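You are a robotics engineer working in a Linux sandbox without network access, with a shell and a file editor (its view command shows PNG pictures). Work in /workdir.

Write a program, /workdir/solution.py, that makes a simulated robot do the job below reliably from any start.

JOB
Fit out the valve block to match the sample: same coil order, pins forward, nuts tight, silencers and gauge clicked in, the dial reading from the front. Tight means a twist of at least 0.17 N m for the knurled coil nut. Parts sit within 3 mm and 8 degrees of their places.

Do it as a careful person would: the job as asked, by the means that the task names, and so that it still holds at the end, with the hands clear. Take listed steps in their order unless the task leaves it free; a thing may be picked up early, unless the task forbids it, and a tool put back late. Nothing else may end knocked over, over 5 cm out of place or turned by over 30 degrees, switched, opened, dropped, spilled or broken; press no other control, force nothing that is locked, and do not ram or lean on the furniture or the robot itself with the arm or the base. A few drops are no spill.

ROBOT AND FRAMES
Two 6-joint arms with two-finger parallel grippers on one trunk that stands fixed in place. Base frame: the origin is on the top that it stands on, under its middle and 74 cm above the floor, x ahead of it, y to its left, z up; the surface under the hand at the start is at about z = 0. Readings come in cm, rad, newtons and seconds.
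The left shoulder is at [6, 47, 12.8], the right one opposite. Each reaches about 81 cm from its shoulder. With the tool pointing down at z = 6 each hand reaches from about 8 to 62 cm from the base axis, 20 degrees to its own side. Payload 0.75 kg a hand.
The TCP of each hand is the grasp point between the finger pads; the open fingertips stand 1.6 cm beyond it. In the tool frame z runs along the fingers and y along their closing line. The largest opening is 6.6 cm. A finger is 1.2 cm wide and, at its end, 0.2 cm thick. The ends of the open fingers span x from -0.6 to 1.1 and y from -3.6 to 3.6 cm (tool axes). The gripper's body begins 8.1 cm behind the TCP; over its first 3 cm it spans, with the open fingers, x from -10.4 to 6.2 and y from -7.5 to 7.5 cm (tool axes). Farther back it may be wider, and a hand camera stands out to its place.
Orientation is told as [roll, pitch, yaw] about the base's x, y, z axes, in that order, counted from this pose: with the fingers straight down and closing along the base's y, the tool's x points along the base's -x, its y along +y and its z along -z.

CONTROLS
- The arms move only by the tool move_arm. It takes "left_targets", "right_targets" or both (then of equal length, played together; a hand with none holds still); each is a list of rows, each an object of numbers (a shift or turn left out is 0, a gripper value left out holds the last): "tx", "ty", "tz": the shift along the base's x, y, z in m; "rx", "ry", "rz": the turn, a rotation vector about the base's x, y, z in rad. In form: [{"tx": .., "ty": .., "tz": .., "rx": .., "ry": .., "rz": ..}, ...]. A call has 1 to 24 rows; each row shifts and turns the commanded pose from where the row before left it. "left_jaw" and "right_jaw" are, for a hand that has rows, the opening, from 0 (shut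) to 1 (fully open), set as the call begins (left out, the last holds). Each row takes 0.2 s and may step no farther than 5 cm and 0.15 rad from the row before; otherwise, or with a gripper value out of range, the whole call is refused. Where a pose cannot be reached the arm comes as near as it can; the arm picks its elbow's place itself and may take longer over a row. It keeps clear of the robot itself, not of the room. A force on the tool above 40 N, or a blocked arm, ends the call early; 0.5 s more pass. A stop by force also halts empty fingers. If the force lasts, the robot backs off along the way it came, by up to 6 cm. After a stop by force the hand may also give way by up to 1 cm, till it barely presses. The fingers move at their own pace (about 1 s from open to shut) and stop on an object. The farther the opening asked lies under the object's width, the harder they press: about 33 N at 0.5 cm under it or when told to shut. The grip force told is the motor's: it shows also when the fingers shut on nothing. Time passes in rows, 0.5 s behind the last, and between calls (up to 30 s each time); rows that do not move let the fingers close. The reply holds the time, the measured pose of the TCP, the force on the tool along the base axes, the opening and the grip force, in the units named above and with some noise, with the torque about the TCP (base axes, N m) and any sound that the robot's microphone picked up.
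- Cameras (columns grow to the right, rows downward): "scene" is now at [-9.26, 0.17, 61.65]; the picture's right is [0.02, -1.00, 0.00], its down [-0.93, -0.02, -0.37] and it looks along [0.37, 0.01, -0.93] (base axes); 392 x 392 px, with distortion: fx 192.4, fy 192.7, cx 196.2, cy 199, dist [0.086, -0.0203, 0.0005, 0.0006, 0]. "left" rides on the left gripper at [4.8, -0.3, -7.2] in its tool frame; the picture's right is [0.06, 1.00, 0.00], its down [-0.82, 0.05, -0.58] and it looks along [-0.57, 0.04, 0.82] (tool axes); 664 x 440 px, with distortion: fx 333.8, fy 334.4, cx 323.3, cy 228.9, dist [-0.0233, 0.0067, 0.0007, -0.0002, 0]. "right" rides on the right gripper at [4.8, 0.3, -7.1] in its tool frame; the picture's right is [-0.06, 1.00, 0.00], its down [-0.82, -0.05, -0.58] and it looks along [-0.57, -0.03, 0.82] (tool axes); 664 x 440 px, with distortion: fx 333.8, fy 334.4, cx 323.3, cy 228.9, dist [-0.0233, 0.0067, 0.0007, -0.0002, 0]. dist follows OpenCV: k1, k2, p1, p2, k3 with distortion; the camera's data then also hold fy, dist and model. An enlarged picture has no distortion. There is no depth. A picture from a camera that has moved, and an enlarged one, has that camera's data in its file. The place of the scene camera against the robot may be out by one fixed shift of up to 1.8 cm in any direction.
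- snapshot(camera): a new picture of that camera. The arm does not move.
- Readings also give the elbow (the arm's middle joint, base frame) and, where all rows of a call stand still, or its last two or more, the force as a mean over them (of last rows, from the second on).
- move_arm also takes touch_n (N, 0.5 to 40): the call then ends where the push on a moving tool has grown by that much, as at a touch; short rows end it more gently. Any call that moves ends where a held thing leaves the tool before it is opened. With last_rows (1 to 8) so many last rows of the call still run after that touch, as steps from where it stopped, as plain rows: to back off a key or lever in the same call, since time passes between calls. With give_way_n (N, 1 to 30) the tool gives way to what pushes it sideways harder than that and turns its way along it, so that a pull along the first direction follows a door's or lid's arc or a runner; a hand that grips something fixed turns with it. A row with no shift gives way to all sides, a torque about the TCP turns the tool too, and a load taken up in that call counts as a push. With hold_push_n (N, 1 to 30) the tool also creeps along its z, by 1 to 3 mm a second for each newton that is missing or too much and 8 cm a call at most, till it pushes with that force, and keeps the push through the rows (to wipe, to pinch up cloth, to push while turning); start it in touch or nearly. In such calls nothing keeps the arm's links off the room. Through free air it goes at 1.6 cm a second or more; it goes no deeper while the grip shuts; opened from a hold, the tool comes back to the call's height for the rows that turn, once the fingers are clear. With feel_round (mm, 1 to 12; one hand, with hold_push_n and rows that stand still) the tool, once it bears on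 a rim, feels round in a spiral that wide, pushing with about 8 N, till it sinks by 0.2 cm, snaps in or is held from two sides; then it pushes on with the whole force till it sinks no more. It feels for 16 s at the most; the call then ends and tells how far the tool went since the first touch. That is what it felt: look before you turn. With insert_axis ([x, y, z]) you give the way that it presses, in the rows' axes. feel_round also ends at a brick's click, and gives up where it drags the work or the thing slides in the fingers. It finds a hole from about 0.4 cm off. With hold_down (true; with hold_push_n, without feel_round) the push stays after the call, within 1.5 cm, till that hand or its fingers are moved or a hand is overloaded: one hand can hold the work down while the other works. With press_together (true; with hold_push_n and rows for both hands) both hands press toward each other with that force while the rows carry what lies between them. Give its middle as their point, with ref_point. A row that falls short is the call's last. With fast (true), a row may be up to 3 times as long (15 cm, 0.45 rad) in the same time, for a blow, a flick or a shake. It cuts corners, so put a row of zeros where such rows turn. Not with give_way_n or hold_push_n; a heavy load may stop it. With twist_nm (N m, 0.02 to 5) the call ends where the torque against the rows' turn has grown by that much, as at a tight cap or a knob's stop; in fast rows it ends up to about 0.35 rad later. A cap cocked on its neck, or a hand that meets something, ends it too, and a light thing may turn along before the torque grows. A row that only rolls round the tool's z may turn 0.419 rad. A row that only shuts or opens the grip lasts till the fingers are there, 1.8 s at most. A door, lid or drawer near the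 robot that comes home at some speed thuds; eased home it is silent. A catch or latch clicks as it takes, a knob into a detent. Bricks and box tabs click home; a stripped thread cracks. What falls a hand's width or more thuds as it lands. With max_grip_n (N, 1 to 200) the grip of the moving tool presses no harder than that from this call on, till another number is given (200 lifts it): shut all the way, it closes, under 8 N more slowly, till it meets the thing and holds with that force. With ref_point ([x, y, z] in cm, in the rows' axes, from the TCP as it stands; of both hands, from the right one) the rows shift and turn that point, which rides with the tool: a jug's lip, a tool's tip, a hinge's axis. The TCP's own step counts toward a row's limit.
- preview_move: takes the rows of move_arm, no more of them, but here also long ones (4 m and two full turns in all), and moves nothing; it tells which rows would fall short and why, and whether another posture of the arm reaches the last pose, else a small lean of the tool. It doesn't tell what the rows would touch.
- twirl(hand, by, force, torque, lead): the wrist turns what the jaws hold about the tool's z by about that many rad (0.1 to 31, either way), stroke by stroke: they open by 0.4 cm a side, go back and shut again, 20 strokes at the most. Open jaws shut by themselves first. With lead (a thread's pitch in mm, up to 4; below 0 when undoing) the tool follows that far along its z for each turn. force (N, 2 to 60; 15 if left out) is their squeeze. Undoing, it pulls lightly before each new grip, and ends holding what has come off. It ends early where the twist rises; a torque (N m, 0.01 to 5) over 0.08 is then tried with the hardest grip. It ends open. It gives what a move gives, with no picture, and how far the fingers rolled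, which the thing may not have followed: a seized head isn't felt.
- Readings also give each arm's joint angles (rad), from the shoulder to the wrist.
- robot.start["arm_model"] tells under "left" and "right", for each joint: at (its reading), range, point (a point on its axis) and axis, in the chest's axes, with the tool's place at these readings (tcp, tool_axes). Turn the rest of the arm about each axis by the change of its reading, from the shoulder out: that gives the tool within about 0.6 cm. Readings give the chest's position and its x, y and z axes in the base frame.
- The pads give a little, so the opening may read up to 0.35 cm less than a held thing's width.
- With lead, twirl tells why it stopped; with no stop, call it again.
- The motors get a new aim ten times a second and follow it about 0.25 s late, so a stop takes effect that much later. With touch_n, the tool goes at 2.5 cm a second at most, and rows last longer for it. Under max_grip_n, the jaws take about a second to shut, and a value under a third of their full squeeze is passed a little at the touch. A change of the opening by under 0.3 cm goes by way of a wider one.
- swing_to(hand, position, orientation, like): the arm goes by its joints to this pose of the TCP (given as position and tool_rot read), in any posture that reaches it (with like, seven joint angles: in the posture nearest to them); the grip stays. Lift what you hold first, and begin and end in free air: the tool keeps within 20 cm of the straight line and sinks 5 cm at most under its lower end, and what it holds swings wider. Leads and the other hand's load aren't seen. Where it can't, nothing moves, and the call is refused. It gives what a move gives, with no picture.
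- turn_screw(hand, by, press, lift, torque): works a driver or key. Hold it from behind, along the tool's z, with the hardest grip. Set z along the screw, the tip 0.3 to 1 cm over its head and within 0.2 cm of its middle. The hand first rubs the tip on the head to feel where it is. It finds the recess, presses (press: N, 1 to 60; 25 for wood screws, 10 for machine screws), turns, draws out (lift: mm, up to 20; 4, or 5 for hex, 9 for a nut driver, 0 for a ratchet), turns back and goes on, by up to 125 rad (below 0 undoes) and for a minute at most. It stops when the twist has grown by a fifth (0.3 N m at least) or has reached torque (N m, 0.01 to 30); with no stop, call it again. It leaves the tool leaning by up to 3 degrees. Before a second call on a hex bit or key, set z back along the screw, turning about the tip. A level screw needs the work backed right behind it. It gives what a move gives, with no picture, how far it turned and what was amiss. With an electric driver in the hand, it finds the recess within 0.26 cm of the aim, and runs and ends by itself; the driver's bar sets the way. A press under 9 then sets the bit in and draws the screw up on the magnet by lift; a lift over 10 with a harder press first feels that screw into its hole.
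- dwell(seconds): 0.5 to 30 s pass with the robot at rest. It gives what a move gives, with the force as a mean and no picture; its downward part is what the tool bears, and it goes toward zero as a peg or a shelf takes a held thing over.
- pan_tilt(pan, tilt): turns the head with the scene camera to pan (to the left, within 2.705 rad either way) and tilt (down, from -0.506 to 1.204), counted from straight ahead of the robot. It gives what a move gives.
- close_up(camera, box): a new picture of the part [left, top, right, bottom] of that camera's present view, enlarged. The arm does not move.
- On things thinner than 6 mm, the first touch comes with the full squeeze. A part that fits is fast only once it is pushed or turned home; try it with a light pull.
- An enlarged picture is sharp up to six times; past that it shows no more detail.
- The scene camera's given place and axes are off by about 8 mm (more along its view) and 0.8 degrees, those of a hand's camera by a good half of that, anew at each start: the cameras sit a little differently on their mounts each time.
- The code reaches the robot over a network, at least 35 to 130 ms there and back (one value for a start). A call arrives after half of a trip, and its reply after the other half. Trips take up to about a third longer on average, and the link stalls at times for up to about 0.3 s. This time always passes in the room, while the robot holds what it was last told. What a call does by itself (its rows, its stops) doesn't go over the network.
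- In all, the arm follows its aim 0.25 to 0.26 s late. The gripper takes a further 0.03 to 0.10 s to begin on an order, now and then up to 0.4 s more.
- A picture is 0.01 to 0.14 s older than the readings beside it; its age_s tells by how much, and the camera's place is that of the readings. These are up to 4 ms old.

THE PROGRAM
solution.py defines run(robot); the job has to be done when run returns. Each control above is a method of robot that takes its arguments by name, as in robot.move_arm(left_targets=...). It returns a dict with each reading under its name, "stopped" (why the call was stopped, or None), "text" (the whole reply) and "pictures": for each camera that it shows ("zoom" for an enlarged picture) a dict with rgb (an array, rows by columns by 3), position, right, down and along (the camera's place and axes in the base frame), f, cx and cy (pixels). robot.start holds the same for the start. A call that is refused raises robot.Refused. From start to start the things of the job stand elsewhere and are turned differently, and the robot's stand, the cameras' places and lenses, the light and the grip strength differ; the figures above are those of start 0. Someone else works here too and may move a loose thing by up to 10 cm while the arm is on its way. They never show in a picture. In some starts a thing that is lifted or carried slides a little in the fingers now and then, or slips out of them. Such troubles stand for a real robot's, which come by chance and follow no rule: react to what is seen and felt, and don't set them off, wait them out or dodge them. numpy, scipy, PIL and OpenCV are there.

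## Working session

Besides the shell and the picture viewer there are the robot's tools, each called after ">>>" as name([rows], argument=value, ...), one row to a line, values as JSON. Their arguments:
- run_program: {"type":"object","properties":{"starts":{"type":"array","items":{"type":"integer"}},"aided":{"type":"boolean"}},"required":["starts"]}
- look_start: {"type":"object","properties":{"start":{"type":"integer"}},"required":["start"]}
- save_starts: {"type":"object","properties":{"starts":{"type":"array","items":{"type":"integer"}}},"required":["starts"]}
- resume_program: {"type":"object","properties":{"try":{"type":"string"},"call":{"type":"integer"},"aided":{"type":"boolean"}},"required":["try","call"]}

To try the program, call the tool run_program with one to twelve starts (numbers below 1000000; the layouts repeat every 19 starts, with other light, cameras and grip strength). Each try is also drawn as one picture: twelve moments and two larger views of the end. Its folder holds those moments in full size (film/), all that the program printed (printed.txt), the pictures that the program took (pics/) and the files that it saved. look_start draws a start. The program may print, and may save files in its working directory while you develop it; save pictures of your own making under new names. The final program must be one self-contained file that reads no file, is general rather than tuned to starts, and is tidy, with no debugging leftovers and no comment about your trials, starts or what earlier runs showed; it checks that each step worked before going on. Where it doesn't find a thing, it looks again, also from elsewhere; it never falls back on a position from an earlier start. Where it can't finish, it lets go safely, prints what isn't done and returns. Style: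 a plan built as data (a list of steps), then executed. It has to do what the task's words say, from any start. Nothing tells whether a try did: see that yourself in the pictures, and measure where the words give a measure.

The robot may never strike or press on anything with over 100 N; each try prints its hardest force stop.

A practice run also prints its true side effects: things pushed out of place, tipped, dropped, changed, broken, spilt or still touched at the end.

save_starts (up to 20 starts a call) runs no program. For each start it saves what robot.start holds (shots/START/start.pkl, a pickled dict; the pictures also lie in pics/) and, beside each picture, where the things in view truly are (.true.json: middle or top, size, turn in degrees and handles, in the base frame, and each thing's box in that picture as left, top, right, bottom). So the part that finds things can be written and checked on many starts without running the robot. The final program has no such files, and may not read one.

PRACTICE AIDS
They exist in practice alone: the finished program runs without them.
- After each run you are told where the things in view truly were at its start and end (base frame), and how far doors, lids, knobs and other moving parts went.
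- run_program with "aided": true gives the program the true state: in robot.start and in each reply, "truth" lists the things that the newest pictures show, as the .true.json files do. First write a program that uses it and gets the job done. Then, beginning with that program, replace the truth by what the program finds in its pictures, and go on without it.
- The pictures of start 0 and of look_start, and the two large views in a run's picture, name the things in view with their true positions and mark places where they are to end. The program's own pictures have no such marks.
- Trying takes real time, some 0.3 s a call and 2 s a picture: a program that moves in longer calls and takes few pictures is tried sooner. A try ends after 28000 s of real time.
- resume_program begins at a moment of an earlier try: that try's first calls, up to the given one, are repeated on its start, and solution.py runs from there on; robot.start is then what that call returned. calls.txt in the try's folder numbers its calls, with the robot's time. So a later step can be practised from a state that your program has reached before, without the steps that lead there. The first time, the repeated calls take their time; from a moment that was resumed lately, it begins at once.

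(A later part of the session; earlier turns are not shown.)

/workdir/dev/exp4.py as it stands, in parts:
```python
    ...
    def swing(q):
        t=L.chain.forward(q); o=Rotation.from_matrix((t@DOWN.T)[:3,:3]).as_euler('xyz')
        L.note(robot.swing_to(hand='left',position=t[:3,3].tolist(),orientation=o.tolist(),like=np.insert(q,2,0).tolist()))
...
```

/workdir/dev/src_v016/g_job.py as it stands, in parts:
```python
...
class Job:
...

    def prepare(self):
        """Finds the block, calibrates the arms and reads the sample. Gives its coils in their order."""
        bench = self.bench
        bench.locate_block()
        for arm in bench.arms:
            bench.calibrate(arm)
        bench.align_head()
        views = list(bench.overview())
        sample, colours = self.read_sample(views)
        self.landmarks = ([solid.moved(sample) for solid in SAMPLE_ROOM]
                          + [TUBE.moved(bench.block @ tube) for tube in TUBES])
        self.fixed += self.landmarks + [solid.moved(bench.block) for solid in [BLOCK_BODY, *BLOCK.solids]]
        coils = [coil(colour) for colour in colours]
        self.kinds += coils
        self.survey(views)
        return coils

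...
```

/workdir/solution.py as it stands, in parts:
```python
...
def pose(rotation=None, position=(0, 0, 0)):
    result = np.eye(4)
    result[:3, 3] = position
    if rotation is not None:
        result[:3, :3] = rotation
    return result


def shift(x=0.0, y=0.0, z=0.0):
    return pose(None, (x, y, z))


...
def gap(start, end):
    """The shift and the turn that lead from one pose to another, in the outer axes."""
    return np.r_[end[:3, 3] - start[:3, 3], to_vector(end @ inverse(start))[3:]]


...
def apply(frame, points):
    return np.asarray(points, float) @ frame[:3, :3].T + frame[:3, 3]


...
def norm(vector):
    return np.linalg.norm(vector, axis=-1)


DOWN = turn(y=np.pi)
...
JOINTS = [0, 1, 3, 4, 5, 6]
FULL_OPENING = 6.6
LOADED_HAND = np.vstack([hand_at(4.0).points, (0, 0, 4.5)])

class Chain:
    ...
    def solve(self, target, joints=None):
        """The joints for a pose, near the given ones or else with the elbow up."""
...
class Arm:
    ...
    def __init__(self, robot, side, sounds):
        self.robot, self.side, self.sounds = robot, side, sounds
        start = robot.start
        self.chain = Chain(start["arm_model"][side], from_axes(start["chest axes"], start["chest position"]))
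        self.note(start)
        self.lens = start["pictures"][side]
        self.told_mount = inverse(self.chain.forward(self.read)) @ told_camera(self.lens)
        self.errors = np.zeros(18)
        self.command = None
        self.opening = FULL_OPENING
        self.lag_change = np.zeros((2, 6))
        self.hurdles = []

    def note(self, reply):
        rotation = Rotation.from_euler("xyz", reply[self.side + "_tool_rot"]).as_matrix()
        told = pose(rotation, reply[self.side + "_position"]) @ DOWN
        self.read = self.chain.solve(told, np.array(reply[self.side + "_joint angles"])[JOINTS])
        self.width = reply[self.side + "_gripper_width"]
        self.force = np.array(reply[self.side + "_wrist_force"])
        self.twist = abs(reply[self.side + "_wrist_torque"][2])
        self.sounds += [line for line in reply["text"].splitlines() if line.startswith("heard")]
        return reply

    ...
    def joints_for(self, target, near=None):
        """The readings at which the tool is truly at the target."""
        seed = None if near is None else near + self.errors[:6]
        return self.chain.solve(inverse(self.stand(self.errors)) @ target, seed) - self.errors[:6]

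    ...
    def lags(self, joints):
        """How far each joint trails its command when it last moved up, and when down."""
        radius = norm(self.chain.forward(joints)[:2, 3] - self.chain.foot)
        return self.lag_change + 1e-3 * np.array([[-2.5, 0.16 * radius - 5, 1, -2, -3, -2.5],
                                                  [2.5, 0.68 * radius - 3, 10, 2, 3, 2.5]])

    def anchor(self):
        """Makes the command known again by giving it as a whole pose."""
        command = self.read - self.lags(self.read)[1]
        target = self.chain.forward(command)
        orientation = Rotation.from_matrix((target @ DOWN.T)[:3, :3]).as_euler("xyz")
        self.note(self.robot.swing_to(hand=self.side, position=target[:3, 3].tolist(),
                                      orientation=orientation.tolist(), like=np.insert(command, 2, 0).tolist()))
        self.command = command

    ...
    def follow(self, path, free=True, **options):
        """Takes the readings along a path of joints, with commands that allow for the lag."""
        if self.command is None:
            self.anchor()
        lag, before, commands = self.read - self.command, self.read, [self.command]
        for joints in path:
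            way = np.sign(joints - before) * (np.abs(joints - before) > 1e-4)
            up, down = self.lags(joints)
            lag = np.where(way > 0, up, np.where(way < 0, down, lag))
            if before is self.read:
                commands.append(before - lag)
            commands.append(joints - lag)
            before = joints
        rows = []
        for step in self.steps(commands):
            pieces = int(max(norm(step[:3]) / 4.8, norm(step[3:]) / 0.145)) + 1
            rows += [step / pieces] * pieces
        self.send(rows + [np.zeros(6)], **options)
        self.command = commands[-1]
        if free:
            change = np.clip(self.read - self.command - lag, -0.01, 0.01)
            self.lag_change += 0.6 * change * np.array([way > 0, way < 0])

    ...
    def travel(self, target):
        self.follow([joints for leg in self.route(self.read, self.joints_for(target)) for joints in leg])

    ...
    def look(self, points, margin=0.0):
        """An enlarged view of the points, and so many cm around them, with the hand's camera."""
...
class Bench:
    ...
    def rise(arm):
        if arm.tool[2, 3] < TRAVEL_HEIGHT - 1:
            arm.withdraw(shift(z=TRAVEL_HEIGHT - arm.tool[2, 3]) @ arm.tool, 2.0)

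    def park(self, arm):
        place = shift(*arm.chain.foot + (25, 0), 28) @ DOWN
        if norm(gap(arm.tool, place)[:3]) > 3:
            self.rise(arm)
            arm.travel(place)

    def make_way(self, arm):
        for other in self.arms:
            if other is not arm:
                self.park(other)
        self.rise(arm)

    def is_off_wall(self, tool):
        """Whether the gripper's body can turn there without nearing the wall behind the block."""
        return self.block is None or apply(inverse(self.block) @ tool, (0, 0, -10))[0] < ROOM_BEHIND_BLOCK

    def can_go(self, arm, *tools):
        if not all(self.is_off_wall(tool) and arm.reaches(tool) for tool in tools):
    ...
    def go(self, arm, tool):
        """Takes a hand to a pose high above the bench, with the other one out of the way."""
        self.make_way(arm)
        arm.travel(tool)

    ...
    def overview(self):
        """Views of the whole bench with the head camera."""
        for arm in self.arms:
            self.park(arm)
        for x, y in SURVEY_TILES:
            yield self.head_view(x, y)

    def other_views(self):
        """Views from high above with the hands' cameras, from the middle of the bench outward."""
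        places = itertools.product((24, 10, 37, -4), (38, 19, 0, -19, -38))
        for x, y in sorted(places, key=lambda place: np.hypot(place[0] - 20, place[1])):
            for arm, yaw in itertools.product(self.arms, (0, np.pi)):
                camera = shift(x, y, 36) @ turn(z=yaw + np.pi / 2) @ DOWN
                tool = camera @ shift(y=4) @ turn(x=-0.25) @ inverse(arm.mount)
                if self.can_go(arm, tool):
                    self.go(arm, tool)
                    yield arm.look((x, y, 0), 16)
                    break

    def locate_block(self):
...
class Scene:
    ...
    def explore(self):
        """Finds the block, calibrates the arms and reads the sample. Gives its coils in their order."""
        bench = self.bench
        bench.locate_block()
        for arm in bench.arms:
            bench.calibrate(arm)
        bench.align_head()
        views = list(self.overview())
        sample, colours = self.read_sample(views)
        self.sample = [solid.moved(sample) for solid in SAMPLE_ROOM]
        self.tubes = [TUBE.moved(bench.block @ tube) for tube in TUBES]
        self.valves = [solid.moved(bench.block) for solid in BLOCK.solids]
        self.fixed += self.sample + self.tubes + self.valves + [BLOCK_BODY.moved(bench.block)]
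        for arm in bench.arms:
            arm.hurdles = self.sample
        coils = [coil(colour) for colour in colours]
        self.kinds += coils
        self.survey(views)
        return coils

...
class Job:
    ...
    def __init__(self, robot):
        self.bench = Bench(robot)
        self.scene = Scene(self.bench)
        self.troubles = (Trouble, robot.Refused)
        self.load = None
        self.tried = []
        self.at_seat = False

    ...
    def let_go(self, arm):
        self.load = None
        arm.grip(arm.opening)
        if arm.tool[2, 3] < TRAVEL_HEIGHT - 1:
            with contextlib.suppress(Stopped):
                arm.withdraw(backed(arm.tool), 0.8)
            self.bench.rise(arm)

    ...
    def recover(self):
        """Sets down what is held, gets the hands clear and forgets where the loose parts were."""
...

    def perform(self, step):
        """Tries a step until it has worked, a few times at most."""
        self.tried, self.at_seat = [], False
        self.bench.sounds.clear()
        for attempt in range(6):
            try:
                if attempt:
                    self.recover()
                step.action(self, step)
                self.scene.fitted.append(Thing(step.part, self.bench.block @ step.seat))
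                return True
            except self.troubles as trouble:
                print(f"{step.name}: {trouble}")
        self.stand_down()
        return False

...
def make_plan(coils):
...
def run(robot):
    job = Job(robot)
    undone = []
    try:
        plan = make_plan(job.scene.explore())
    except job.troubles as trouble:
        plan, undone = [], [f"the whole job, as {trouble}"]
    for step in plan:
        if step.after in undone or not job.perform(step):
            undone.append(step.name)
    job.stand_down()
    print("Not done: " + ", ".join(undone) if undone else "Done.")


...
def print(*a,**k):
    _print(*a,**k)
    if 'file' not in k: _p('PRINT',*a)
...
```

```bash
cd /workdir; python - <<'E'
from dev.sub import *
sub(E,'FULL_OPENING = 6.6\n','FULL_OPENING, STRETCHED_ELBOW = 6.6, 0.4\n')
sub(E,'''    def note(self, reply):
''','''    def note(self, reply):
        """Takes in the readings. The pose tells the joints more finely, unless the arm is stretched."""
''')
sub(E,'''        self.read = self.chain.solve(told, np.array(reply[self.side + "_joint angles"])[JOINTS])
''','''        joints = np.array(reply[self.side + "_joint angles"])[JOINTS]
        self.read = joints if joints[2] < STRETCHED_ELBOW else self.chain.solve(told, joints)
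''')
sub(E,'''    def anchor(self):
        """Makes the command known again by giving it as a whole pose."""
        command = self.read - self.lags(self.read)[1]
''','''    def swing(self, joints):
        """Goes to a posture by giving it as a whole pose, which makes the command known."""
        command = joints - self.lags(joints)[1]
''')
sub(E,'self.anchor()','self.swing(self.read)',2)
sub(F,'''    def park(self, arm):
        place = shift(*arm.chain.foot + (25, 0), 28) @ DOWN
        if norm(gap(arm.tool, place)[:3]) > 3:
            self.rise(arm)
            arm.travel(place)

''','''    def park(self, arm):
        if norm(gap(arm.tool, arm.parking)[:3]) > 3:
            self.rise(arm)
            arm.travel(arm.parking)

    def clear_view(self):
        for arm in self.arms:
            self.park(arm)

    def get_ready(self):
        """Takes the arms from whatever posture they start in to their parking places."""
        for arm in self.arms:
            self.rise(arm)
            with contextlib.suppress(self.robot.Refused):
                arm.swing(arm.joints_for(arm.parking))

''')
s=open(F).read()
a='''        for arm in self.arms:
            self.park(arm)
        for '''
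print(s.count(a)); open(F,'w').write(s.replace(a,'''        self.clear_view()
        for '''))
sub(E,'''        self.hurdles = []
''','''        self.hurdles = []
        self.parking = shift(*self.chain.foot + (25, 0), 28) @ DOWN
''')
sub(F,'''            self.go(arm, tool)
            view = arm.look(apply(self.block, np.vstack''','''            with contextlib.suppress(Stopped):
                self.go(arm, tool)
            view = arm.look(apply(self.block, np.vstack''')
sub(G,'''        bench = self.bench
        bench.locate_block()''','''        bench = self.bench
        bench.get_ready()
        bench.locate_block()''')
sub(J,'self.troubles = (Trouble, robot.Refused)','self.troubles = (Trouble, robot.Refused, np.linalg.LinAlgError)')
sub(J,'''            self.recover()
            for arm in self.bench.arms:
                self.bench.park(arm)
''','''            self.recover()
            self.bench.clear_view()
''')
sub(J,'''    def perform(self, step):''','''    def prepare(self):
        """Looks the bench over, a few times at most. Gives the coils in their order, or None."""
        for _ in range(3):
            try:
                return self.scene.explore()
            except self.troubles as trouble:
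                print(f"Looking round: {trouble}")
        return None

    def perform(self, step):''')
sub(J,'''    undone = []
    try:
        plan = make_plan(job.scene.explore())
    except job.troubles as trouble:
        plan, undone = [], [f"the whole job, as {trouble}"]
    for step in plan:
''','''    coils = job.prepare()
    plan, undone = (make_plan(coils), []) if coils else ([], ["the whole job"])
    for step in plan:
''')
E
./build.sh; grep -n "anchor" solution.py; cat src/h_planner.py src/d_finding.py
```

```text
3
1847 solution.py
# ---------------------------------------------------------------------------- choosing a grasp

Move = namedtuple("Move", "arm grip grasp goal stage")
TO_SEAT, TO_UPRIGHT, TO_HALFWAY, TO_ASIDE = range(4)
LEANS = [(0,), (0, 0.25, -0.25), (0.5, -0.5)]
STEEP_LEANS = [0] + [way * lean for lean in (0.3, 0.61, 0.7, 0.785, 0.87, 0.96) for way in (1, -1)]


def opening_for(grip, frame):
    return grip.width + (1.5 if is_upright(frame) else 0.8)


def grasps(part, frame, grips, leans):
    """Pairs of a grip and a pose of the tool, in the part's frame, that closes along a level line."""
    stands = abs(frame[2, 2]) > 0.97
    up = np.array([0, 0, np.sign(frame[2, 2])]) if stands else frame[2, :3]
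    for grip, lean in itertools.product(grips, leans):
        if grip.line is None and stands:
            lines = [spin[:3, 1] for spin in SPINS]
        else:
            line = np.cross(up, (0, 0, 1)) if grip.line is None else np.array(grip.line)
            lines = [line, -line] if abs(up @ line) < 0.6 else []
        offsets = {(0.25, 0, max(grip.short, least)) for least in (0.6, 1.15, 1.4)}
        hand = hand_at(opening_for(grip, frame))
        for line, offset in itertools.product(lines, [(0, 0, grip.short)] if stands and not lean else offsets):
            side = np.cross(line, up)
            grasp = (from_axes([side, line, np.cross(side, line)], grip.middle) @ turn(y=lean) @ DOWN
                     @ inverse(shift(*offset)))
            if hand.room(grasp, part.shape) > 0.1:
                yield grip, grasp


def grasp_batches(part, frame):
    """Lists of grasps for a part at that pose, the plainest first."""
    if is_upright(frame):
        choices = [(part.grips[:1], leans) for leans in LEANS[part.has_stem:]] + [(part.grips[1:], LEANS[1])]
    else:
        choices = [(part.grips, STEEP_LEANS)]
    return (list(grasps(part, frame, *choice)) for choice in choices)


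class Planner:
    """Chooses the next move of a part toward its seat, shunning poses like those tried before.

    Where no hand can bring the part there in one go, it is set down on the way: upright, or else
    halfway over, or else as it lies but with more room around it.
    """

    def __init__(self, scene, part, seat, tried):
        self.scene, self.bench, self.part, self.seat, self.tried = scene, scene.bench, part, seat, tried
        self.obstacles = Shape(scene.fixed + solids_of(scene.fitted + scene.loose))
        self.ratings = {}
        self.most_cramp = 0.0

    @staticmethod
    def key(frame):
        return tuple(frame[:3].round(2).flat)

    def rate(self, arm, tool, opening, floor=0.0):
        key = arm.side, self.key(tool), opening, round(floor, 1)
        if key not in self.ratings:
            points = apply(tool, hand_at(opening).points)
            cramp = max((0.2 - board.distance(points).min() for board in self.scene.boards), default=0)
            repeats = sum(3 * (tool[:3, 1] @ old[:3, 1]) ** 2 + tool[:3, 0] @ old[:3, 0]
                          for old in self.tried if apart(tool, old) < 2)
            self.ratings[key] = strain(arm, tool, opening, self.obstacles, floor) + repeats, max(cramp, 0)
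        rating, cramp = self.ratings[key]
        return rating + 8 * cramp if cramp <= self.most_cramp else np.inf

    def targets(self, frame, stage):
        """Lists of poses for the part at that stage: on the block, else where it is now."""
        part, block = self.part, self.bench.block
        if stage == TO_SEAT:
            return [[self.seat] if part.has_front else [self.seat @ spin for spin in SPINS]]
        rest = part.resting(pose(frame[:3, :3]) if stage == TO_ASIDE else part.lies[stage == TO_HALFWAY])
        places = [[block @ ledge for ledge in LEDGES], [shift(*apply(frame, part.middle)[:2], part.lowest(frame))]]
        if part.has_stem and stage == TO_UPRIGHT:
            places = [[block @ seat for seat in PORT_SEATS]]
        others = self.scene.fitted + self.scene.loose
        return [[goal for goal in (place @ spin @ rest for place in batch for spin in SPINS[::2])
                 if all(overlap(Thing(part, goal), other) == 0 for other in others)] for batch in places]

    def moves(self, frame, batch, goals, stage):
        """The ways in which one hand can take the part to one of the goals, each with its strain."""
        part = self.part
        floor = part.lowest(frame) + PORT_DEPTH * (part.has_stem and is_upright(frame))
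        for arm, (grip, grasp) in itertools.product(self.bench.arms, batch):
            tool, opening = frame @ grasp, opening_for(grip, frame)
            taking = self.rate(arm, tool, opening, floor) + norm(grasp[:3, 3] - grip.middle)
            taking += 8 * abs((grasp @ arm.mount)[2, 2]) * (not is_upright(frame)) + (grip is not part.grips[0])
            rolled = turn(z=-np.arctan2(grasp[1, 2], grasp[0, 2]) * (part.is_round and stage == TO_HALFWAY))
            for goal in goals if taking < np.inf else ():
                putting = self.rate(arm, goal @ rolled @ grasp, opening)
                if putting < np.inf:
                    yield taking + putting, Move(arm, grip, grasp, goal @ rolled, stage)

    def leads_on(self, move):
        """Whether the part gets a stage further from where this move leaves it."""
        return move.stage == TO_SEAT or any(
            any(self.moves(move.goal, batch, goals, move.stage - 1))
            for batch in grasp_batches(self.part, move.goal) for goals in self.targets(move.goal, move.stage - 1))

    def choose(self, frame, batch, goals, stage):
        """The easiest move that is of use and that the arm can make without meeting the robot."""
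        barred = set()
        for _, move in sorted(self.moves(frame, batch, goals, stage), key=lambda entry: entry[0]):
            arm, start, end = move.arm, frame @ move.grasp, move.goal @ move.grasp
            keys = [self.key(move.goal[:, 2:]) if self.part.is_round else self.key(move.goal),
                    (arm.side, self.key(start)), (arm.side, self.key(end))]
            if len(barred) > 30 or barred.intersection(keys):
                continue
            taking = [raised(start), backed(start), start, lifted(start)]
            if not self.leads_on(move):
                barred.add(keys[0])
            elif self.bench.can_go(arm, *taking, lifted(end), end, backed(end), raised(end)):
                return move
            else:
                barred.add(keys[1 + self.bench.can_go(arm, *taking)])
        return None

    def next_move(self, frame):
        """The move that gets farthest. Room at the kit board is given up only as a last resort."""
        first = TO_SEAT if is_upright(frame) or self.part is SILENCER else TO_UPRIGHT
        stages = range(first, 1 + (TO_UPRIGHT if is_upright(frame) else TO_ASIDE))
        for most_cramp, stage in itertools.product((0.1, 0.45, np.inf), stages):
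            self.most_cramp = most_cramp
            for goals in self.targets(frame, stage):
                for batch in grasp_batches(self.part, frame):
                    move = self.choose(frame, batch, goals, stage)
                    if move:
                        return move
        raise Trouble(f"neither hand can take the {self.part.name} to its place")


# ---------------------------------------------------------------------------- finding things

PINS_HIDDEN = 0.43
TILTS = sorted(itertools.product(0.035 * np.arange(-4, 5), repeat=2), key=norm)[:57]
FLOORS = (0.4, 2.3, 5.4, 8.6)
ON_A_LEVEL, ANYHOW = (1.0, 1.0, 1.0, 0.006, 0.006, 0.2), (1.0, 1.0, 1.0, 0.2, 0.2, 0.2)


def blobs(view, mask, height, smallest, largest):
    """The pixels of each patch of the mask whose width, taken at that height, is in the range."""
    count, labels, stats, middles = cv2.connectedComponentsWithStats(mask.astype(np.uint8))
    for label in range(1, count):
        width = stats[label, 2:4].max() / view.scale(view.meet_level(middles[label], height))
        if stats[label, 4] >= 12 and smallest < width < largest:
            yield np.argwhere(labels == label)[:, ::-1].astype(float)


def find_rings(view):
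    """The points at the block's height where the view shows something like a blue port ring."""
    scale = view.scale(view.meet_level(view.size / 2, BLOCK_HEIGHT))
    blue = view.rgb @ np.float32(BLUE_RING)
    blue -= cv2.GaussianBlur(blue, (0, 0), 1.5 * scale)
    mask = blue > np.maximum(12, 0.42 * cv2.dilate(blue, np.ones((int(2 * scale) | 1,) * 2)))
    return [view.meet_level((pixels.min(0) + pixels.max(0)) / 2, BLOCK_HEIGHT)
            for pixels in blobs(view, mask, BLOCK_HEIGHT, 1.1, 2.3)]


def blocks_through(eye, rings, tilt):
    """The poses of the block, so tilted, at which two of its ports lie on the rays to two rings."""
    frame = shift(*eye) @ turn(*tilt)
    rays = [ray / -ray[2] for ray in apply(inverse(frame), rings)]
    for left, right in itertools.permutations(rays, 2):
        for first, second in itertools.combinations(PORTS, 2):
            depth = (first[1, 3] - second[1, 3]) / norm(left - right)
            yaw = np.arctan2(*(left - right)[1::-1]) - np.pi / 2
            yield frame @ shift(*depth * left) @ turn(z=yaw) @ inverse(first)


def find_block(view, guess=None):
    """The best fit of the block in the view, by its blue port rings; None if it is not there."""
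    eye, rings = view.camera[:3, 3], find_rings(view)

    def is_likely(start):
        if guess is None:
            return abs(start[2, 3] - BLOCK_HEIGHT) < 0.07 * eye[2]
        return norm(gap(start, guess)[:3]) < 6 and abs(gap(start, guess)[5]) < 0.3

    best = None
    for tilt in TILTS[:1 if guess is None else None] if rings else ():
        for start in filter(is_likely, blocks_through(eye, rings, tilt)):
            fit = Fit(BLOCK, [view], start, [0.5] * 3 + [0.04] * 3, 0.2)
            if best is None or fit.support * fit.count > best.support * best.count:
                best = fit
        if best and best.support > 0.9:
            break
    return best if best and best.support > 0.55 else None


def find_boards(view):
    """The brown kit board, as far as the view shows it."""
    for pixels in blobs(view, view.rgb @ BROWN > 0.35 * view.rgb.mean(2), BOARD_TOP, 6, 25):
        hull = cv2.convexHull(pixels.astype(np.float32))[:, 0]
        area, outline = cv2.intersectConvexConvex(
            *(np.float32([view.meet_level(pixel, height)[:2] for pixel in hull]) for height in (0, BOARD_TOP)))
        if area > 20:
            yield Solid([(x, y, z) for x, y in outline[:, 0] for z in (-BOARD_TOP, BOARD_TOP)])


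def spots(view, tone, radius, floor, most=8):
    """The places where a spot of that tone and radius shows, the clearest first."""
    size = 0.7 * radius * view.scale(view.meet_level(view.size / 2, floor))
    layer = view.rgb @ np.array(tone, np.float32)
    stand_out = cv2.GaussianBlur(layer, (0, 0), 0.7 * size) - cv2.GaussianBlur(layer, (0, 0), 1.5 * size)
    peaks = np.argwhere((stand_out > 5) & (stand_out == cv2.dilate(stand_out, np.ones((int(2 * size) | 1,) * 2))))
    return peaks[np.argsort(-stand_out[tuple(peaks.T)])[:most], ::-1].astype(float)


def has_colour(view, part, frame):
    """Whether the view shows all of a part at that pose, and the part's colour there."""
    if not view.holds(view.project(apply(frame, part.shape.corners))).all():
        return False
    if not part.is_round:
        inside = 0.8 * COIL_BODY.corners + (0, 0, 0.3)
        colours = view.colours(view.project(apply(frame, inside)))
        tints = colours - colours.mean(1, keepdims=True)
        return np.mean(tints @ part.tone > np.maximum(0.88 * norm(tints), 0.3 * colours.mean(1))) > 0.5
    colour = np.median(view.colours(view.project(apply(frame, circle(0.55 * part.spot, part.eye[2], 12)))), axis=0)
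    level = colour.mean() / np.median(view.rgb[::8, ::8].mean(2))
    shade_fits = level < 0.85 if part.tone is DARK else level > 0.7 or (part is GAUGE and not is_upright(frame))
    return shade_fits and norm(colour - colour.mean()) < 0.3 * colour.mean() + 5


def find_parts(view, part, floor=0.5, tumbled=False, near=None):
    """The likeness and pose of each such part that the view seems to show, anywhere or near a point."""
    found = []
    for tone in [part.tone] + [DARK] * (tumbled and part is GAUGE):
        for pixel in spots(view, tone, part.spot, floor):
            if near is not None and norm((view.meet_level(pixel, floor + part.middle[2]) - near)[:2]) > 4:
                continue
            best = {}
            for way in part.ways_to_rest(tumbled):
                eye = apply(way, part.eye if is_upright(way) else part.middle)
                guess = shift(*view.meet_level(pixel, floor + eye[2]) - eye) @ way
                likeness, frame = scan(part.shape, view, guess, max(1.2, part.spot * tumbled))
                lie = tuple(way[2].round(1))
                if likeness > best.get(lie, [0])[0] and has_colour(view, part, frame):
                    best[lie] = likeness, frame
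            found += best.values()
    return found


def with_front(views, part, frame, tumbled=False):
    """The pose turned as a coil's pins, a nut's collar or the gauge's needle tell."""
    if part is NUT and tumbled and abs(frame[2, 2]) > 0.7:
        return max(frame, frame @ NUT_TWIN, key=lambda twin: Fit(NUT_FACES, views, twin, [0.01] * 6, 0.03).support)
    if not part.is_round:
        twins = [frame @ twin for twin in COIL_TWINS[:None if tumbled else 2]]
        return max((twin for twin in twins if twin[2, 0] < 0.9), default=frame,
                   key=lambda twin: np.mean([scan(COIL_PINS, view, twin, 0.15)[0] or PINS_HIDDEN for view in views]))
    if part is not GAUGE or not is_upright(frame):
        return frame
    rings = np.array([circle(radius, 3.9, 180) for radius in np.linspace(0.6, 1.3, 8)])
    redness = (views[-1].colours(views[-1].project(apply(frame, rings))) @ RED_NEEDLE).mean(0)
    weight = (redness - (redness.max() + np.median(redness)) / 2).clip(0)
    return frame @ turn(z=np.arctan2(*(weight @ rings[0])[1::-1]) - NEEDLE_AT_ZERO)


def match(views, part, guess, radius=0.3, spread=ON_A_LEVEL, axes=np.eye(4), front=True, tumbled=False):
    """The score, up to 1, and the exact pose of a part that the last view shows near the guess."""
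    frame = scan(part.shape, views[-1], guess, radius)[1]
    for used in (views[-1:], views):
        fit = Fit(part.shape, used, frame, spread, axes=axes)
        frame = fit.pose @ turn(z=heading(inverse(fit.pose) @ guess) * part.is_round)
        frame = with_front(used, part, frame, tumbled) if front else frame
    return (fit.support + np.mean([scan(part.shape, view, frame)[0] for view in views])) / 2, frame


def match_near(view, part, guess, *options):
    """The better of two matches: one begun right at the guess, one sought a little way around it."""
    return max((match([view], part, guess, radius, *options) for radius in (0, 0.8)), key=lambda entry: entry[0])


def identify(views, part, guess, tumbled):
    """The score and pose of the best match for such a part around the guess, however it rests."""
    middle = apply(guess, part.middle)
    spread = ANYHOW if tumbled else ON_A_LEVEL
    fits = [match(views, part, guess, 1.0, spread, tumbled=tumbled)]
    for ordered in itertools.permutations(views):
        found = [entry for floor in FLOORS for entry in find_parts(ordered[-1], part, floor, tumbled, middle)]
        fits += [match(ordered, part, frame, 0.3, spread, tumbled=tumbled)
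                 for _, frame in sorted(found, key=lambda entry: -entry[0])[:20 if tumbled else 4]]
    score, frame = max((entry for entry in fits if norm((apply(entry[1], part.middle) - middle)[:2]) < 3.5),
                       key=lambda entry: entry[0], default=(0, guess))
    if tumbled and frame[2, 2] > 0.994:
        frame = match(views, part, levelled(frame))[1]
    return score, frame


def find_sample(view, gauge):
    """The likeness and pose of a finished block around that gauge, and its coils' colours."""
    middle = view.meet_level(view.project(apply(gauge, GAUGE.eye)), BLOCK_HEIGHT - PORT_DEPTH + GAUGE.eye[2])
    scans = [scan(SAMPLE, view, shift(*middle[:2], BLOCK_HEIGHT) @ turn(z=yaw), 1.0)
             for yaw in np.arange(90) * np.pi / 45]
    frame = Fit(SAMPLE, [view], max(scans, key=lambda entry: entry[0])[1], [1, 1, 1, 0.01, 0.01, 0.05]).pose
    colours = []
    for body in SAMPLE_COILS:
        middle = body.corners.mean(0)
        points = np.vstack([middle + (body.corners - middle) * (1, 1, share) for share in (-0.7, -0.2, 0.3, 0.8)])
        eye = apply(inverse(frame), view.camera[:3, 3])
        shown = ~np.any([solid.hides(eye, points, -0.15) for solid in SAMPLE.solids], axis=0)
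        seen = view.colours(view.project(apply(frame, middle + 0.9 * (points[shown] - middle))))
        tint = norm(seen - seen.mean(1, keepdims=True))
        colours.append(np.median(seen[tint >= np.percentile(tint, 70)], axis=0))
    coloured = all(norm(colour - colour.mean()) > 0.2 * colour.mean() for colour in colours)
    return scan(SAMPLE, view, frame)[0] * coloured, frame, colours
```

>>> run_program(starts=[195,515,517,506,510,505])

```text
start 195: the program ran to its end; ended at 1086 s after 607 calls; force stops 0; side effects: none; picture: runs/027_start195/film.png
truly, at the start (base frame, cm): green valve coil middle [22.5, 28.5, 2.3], turned -67.0 degrees; orange valve coil middle [23.8, 23.6, 2.3], turned -81.0 degrees; blue valve coil middle [20.5, 34.7, 2.3], turned -36.0 degrees; knurled coil nut middle [15.3, 32.1, 1.5], turned -75.0 degrees; knurled coil nut middle [16.7, 27.1, 1.5], turned -75.0 degrees; knurled coil nut middle [18.0, 22.0, 1.5], turned -75.0 degrees; silencer middle [40.4, -12.6, 3.2], turned -86.0 degrees; silencer middle [40.7, -17.1, 3.2], turned -86.0 degrees; pressure gauge middle [22.3, -33.5, 2.0], turned 33.0 degrees; kit board middle [40.4, -18.6, 1.1], turned -86.0 degrees; kit board middle [19.6, 27.8, 0.4], turned -75.0 degrees
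truly, at the end (base frame, cm): green valve coil middle [32.9, 7.3, 6.7], turned -90.0 degrees; orange valve coil middle [32.9, 2.1, 6.7], turned -90.0 degrees; blue valve coil middle [32.9, -3.2, 6.7], turned -90.0 degrees; knurled coil nut middle [33.5, -3.2, 8.9], turned -79.0 degrees; knurled coil nut middle [33.5, 7.2, 8.9], turned -38.0 degrees; knurled coil nut middle [33.5, 2.0, 8.9], turned -25.0 degrees; silencer middle [26.9, 8.2, 3.4], turned -105.0 degrees; silencer middle [26.9, -4.2, 3.4], turned -86.0 degrees; pressure gauge middle [26.9, 2.0, 2.9], turned -90.0 degrees; kit board middle [19.6, 27.8, 0.4], turned -75.0 degrees; kit board middle [40.2, -18.8, 1.1], turned -85.0 degrees; green parts bin middle [60.5, -28.0, 3.8], turned -88.0 degrees
Done.
calls 607 real 1260 cpu 101

start 515: the program ran to its end; ended at 1289 s after 714 calls; force stops 0; side effects: none; picture: runs/027_start515/film.png
truly, at the start (base frame, cm): green valve coil middle [24.2, 25.3, 2.3], turned -70.0 degrees; orange valve coil middle [25.2, 20.4, 2.3], turned -84.0 degrees; blue valve coil middle [23.1, 30.5, 2.3], turned -74.0 degrees; knurled coil nut middle [17.2, 29.3, 1.5], turned -78.0 degrees; knurled coil nut middle [18.3, 24.2, 1.5], turned -78.0 degrees; knurled coil nut middle [19.4, 19.1, 1.5], turned -78.0 degrees; silencer middle [17.8, -5.3, 3.2], turned -61.0 degrees; silencer middle [20.0, -9.3, 3.2], turned -61.0 degrees; pressure gauge middle [20.4, -32.5, 2.0], turned -180.0 degrees; kit board middle [20.3, -10.8, 1.1], turned -61.0 degrees; kit board middle [21.2, 24.8, 0.4], turned -78.0 degrees
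truly, at the end (base frame, cm): green valve coil middle [32.9, 7.2, 6.7], turned -90.0 degrees; orange valve coil middle [32.9, 2.0, 6.7], turned -90.0 degrees; blue valve coil middle [32.9, -3.2, 6.7], turned -90.0 degrees; knurled coil nut middle [33.5, 7.2, 8.9], turned -118.0 degrees; knurled coil nut middle [33.5, -3.2, 8.9], turned -39.0 degrees; knurled coil nut middle [33.5, 2.0, 8.9], turned -26.0 degrees; silencer middle [26.9, 8.2, 3.4], turned -36.0 degrees; silencer middle [26.9, -4.2, 3.4], turned -83.0 degrees; pressure gauge middle [26.9, 2.0, 2.9], turned -90.0 degrees; kit board middle [21.2, 24.8, 0.4], turned -78.0 degrees; green parts bin middle [60.5, -28.0, 3.8], turned -88.0 degrees
gauge in: the gauge is no longer where it was
Done.
calls 714 real 1547 cpu 200

start 517: the program ran to its end; ended at 1101 s after 584 calls; force stops 0; side effects: none; picture: runs/027_start517/film.png
truly, at the start (base frame, cm): green valve coil middle [20.1, 18.7, 2.3], turned -108.0 degrees; orange valve coil middle [19.6, 11.5, 2.3], turned 33.0 degrees; blue valve coil middle [22.4, 23.4, 2.3], turned -112.0 degrees; knurled coil nut middle [17.0, 26.1, 1.5], turned -116.0 degrees; knurled coil nut middle [14.8, 21.4, 1.5], turned -116.0 degrees; knurled coil nut middle [12.5, 16.7, 1.5], turned -116.0 degrees; silencer middle [32.3, -14.4, 3.2], turned -77.0 degrees; silencer middle [33.4, -18.8, 3.2], turned -77.0 degrees; pressure gauge middle [34.7, -24.6, 2.7], turned -77.0 degrees; kit board middle [33.2, -20.3, 1.1], turned -77.0 degrees; kit board middle [17.5, 20.1, 0.4], turned -116.0 degrees; green parts bin middle [60.5, -28.0, 3.8], turned -88.0 degrees
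truly, at the end (base frame, cm): green valve coil middle [32.9, 7.2, 6.7], turned -91.0 degrees; orange valve coil middle [32.9, 2.0, 6.7], turned -90.0 degrees; blue valve coil middle [32.9, -3.2, 6.7], turned -90.0 degrees; knurled coil nut middle [33.5, 7.2, 8.9], turned 152.0 degrees; knurled coil nut middle [33.5, -3.2, 8.9], turned -23.0 degrees; knurled coil nut middle [33.5, 2.0, 8.9], turned -58.0 degrees; silencer middle [26.9, 8.2, 3.4], turned -100.0 degrees; silencer middle [26.9, -4.2, 3.4], turned -77.0 degrees; pressure gauge middle [26.9, 2.0, 2.9], turned -90.0 degrees; kit board middle [33.2, -20.4, 1.1], turned -77.0 degrees; kit board middle [17.5, 20.1, 0.4], turned -116.0 degrees; green parts bin middle [60.5, -28.0, 3.8], turned -88.0 degrees
left nut tight: the nut is no longer where it was
Done.
calls 584 real 1285 cpu 140

start 506: the program ran to its end; ended at 1231 s after 658 calls; force stops 0; side effects: none; picture: runs/027_start506/film.png
truly, at the start (base frame, cm): green valve coil middle [6.6, 25.2, 2.3], turned -66.0 degrees; orange valve coil middle [8.0, 20.3, 2.3], turned -80.0 degrees; blue valve coil middle [5.2, 30.2, 2.3], turned -70.0 degrees; knurled coil nut middle [-0.2, 30.4, 1.5], turned 90.0 degrees; knurled coil nut middle [0.8, 23.6, 1.5], turned -74.0 degrees; knurled coil nut middle [2.2, 18.6, 1.5], turned -74.0 degrees; silencer middle [12.5, -10.4, 0.8], turned 126.0 degrees; silencer middle [15.9, -19.5, 3.2], turned -88.0 degrees; pressure gauge middle [16.1, -25.5, 2.7], turned -88.0 degrees; green parts bin middle [45.5, -28.0, 3.8], turned -88.0 degrees; kit board middle [3.7, 24.4, 0.4], turned -74.0 degrees; kit board middle [15.5, -21.0, 1.1], turned -88.0 degrees
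truly, at the end (base frame, cm): green valve coil middle [17.9, 7.2, 6.7], turned -90.0 degrees; orange valve coil middle [17.9, 2.0, 6.7], turned -90.0 degrees; blue valve coil middle [17.9, -3.2, 6.7], turned -90.0 degrees; knurled coil nut middle [18.5, 2.0, 8.9], turned 118.0 degrees; knurled coil nut middle [18.5, 7.2, 8.9], turned -37.0 degrees; knurled coil nut middle [18.5, -3.2, 8.9], turned -4.0 degrees; silencer middle [11.9, 8.2, 3.4], turned 101.0 degrees; silencer middle [11.9, -4.2, 3.4], turned -110.0 degrees; pressure gauge middle [11.9, 2.0, 2.9], turned -90.0 degrees; green parts bin middle [45.5, -28.0, 3.8], turned -88.0 degrees; kit board middle [15.5, -21.0, 1.1], turned -88.0 degrees; kit board middle [3.7, 24.4, 0.4], turned -74.0 degrees
Done.
calls 658 real 1435 cpu 138

start 510: the program ran to its end; ended at 1104 s after 598 calls; force stops 0; side effects: none; picture: runs/027_start510/film.png
truly, at the start (base frame, cm): green valve coil middle [9.9, -24.1, 2.3], turned 108.0 degrees; orange valve coil middle [7.4, -19.5, 2.3], turned 48.0 degrees; blue valve coil middle [10.8, -29.2, 2.3], turned 104.0 degrees; knurled coil nut middle [16.7, -28.3, 1.5], turned 100.0 degrees; knurled coil nut middle [16.6, -21.8, 1.5], turned 81.0 degrees; knurled coil nut middle [15.0, -18.0, 1.5], turned 100.0 degrees; silencer middle [29.0, 15.9, 3.2], turned 104.0 degrees; silencer middle [27.9, 20.3, 3.2], turned 104.0 degrees; pressure gauge middle [10.4, 25.8, 2.0], turned 177.0 degrees; kit board middle [12.9, -23.6, 0.4], turned 100.0 degrees; kit board middle [28.0, 21.9, 1.1], turned 104.0 degrees
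truly, at the end (base frame, cm): green valve coil middle [12.1, -2.2, 6.7], turned 90.0 degrees; orange valve coil middle [12.1, 3.0, 6.7], turned 90.0 degrees; blue valve coil middle [12.1, 8.2, 6.7], turned 90.0 degrees; knurled coil nut middle [11.5, 8.2, 8.9], turned 1.0 degrees; knurled coil nut middle [11.5, 3.0, 8.9], turned -3.0 degrees; knurled coil nut middle [11.5, -2.2, 8.9], turned -5.0 degrees; silencer middle [18.1, -3.2, 3.4], turned 104.0 degrees; silencer middle [18.1, 9.2, 3.4], turned 127.0 degrees; pressure gauge middle [18.1, 3.0, 2.9], turned 90.0 degrees; kit board middle [28.2, 21.7, 1.1], turned 105.0 degrees; kit board middle [12.9, -23.6, 0.4], turned 100.0 degrees
Done.
calls 598 real 1263 cpu 99

start 505: the program ran to its end; ended at 1247 s after 663 calls; force stops 0; side effects: none; picture: runs/027_start505/film.png
truly, at the start (base frame, cm): green valve coil middle [20.5, 23.7, 2.3], turned -99.0 degrees; orange valve coil middle [19.1, 18.9, 2.3], turned -113.0 degrees; blue valve coil middle [22.0, 28.7, 2.3], turned -103.0 degrees; knurled coil nut middle [16.3, 30.5, 1.5], turned -107.0 degrees; knurled coil nut middle [14.8, 25.5, 1.5], turned -107.0 degrees; knurled coil nut middle [13.3, 20.6, 1.5], turned -107.0 degrees; silencer middle [35.2, -8.1, 2.5], turned 26.0 degrees; silencer middle [11.8, -21.8, 3.2], turned -110.0 degrees; pressure gauge middle [9.7, -27.4, 2.7], turned -110.0 degrees; kit board middle [17.7, 24.7, 0.4], turned -107.0 degrees; kit board middle [10.8, -23.0, 1.1], turned -110.0 degrees
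truly, at the end (base frame, cm): green valve coil middle [27.9, 2.2, 6.7], turned -90.0 degrees; orange valve coil middle [27.9, -2.9, 6.7], turned -90.0 degrees; blue valve coil middle [27.9, -8.2, 6.7], turned -90.0 degrees; knurled coil nut middle [28.5, 2.2, 8.9], turned -19.0 degrees; knurled coil nut middle [28.5, -8.2, 8.9], turned 172.0 degrees; knurled coil nut middle [28.5, -3.0, 8.9], turned -8.0 degrees; silencer middle [21.9, 3.2, 3.4], turned 4.0 degrees; silencer middle [21.9, -9.2, 3.4], turned -110.0 degrees; pressure gauge middle [21.9, -3.0, 2.9], turned -90.0 degrees; kit board middle [17.7, 24.7, 0.4], turned -107.0 degrees; green parts bin middle [55.5, -33.0, 3.8], turned -88.0 degrees; kit board middle [10.8, -23.0, 1.1], turned -110.0 degrees
middle coil on: the left arm was stopped: stopped in row 1 (left hand): the held thing left the tool; the commanded pose is now the measured one
Done.
calls 663 real 1449 cpu 171
```

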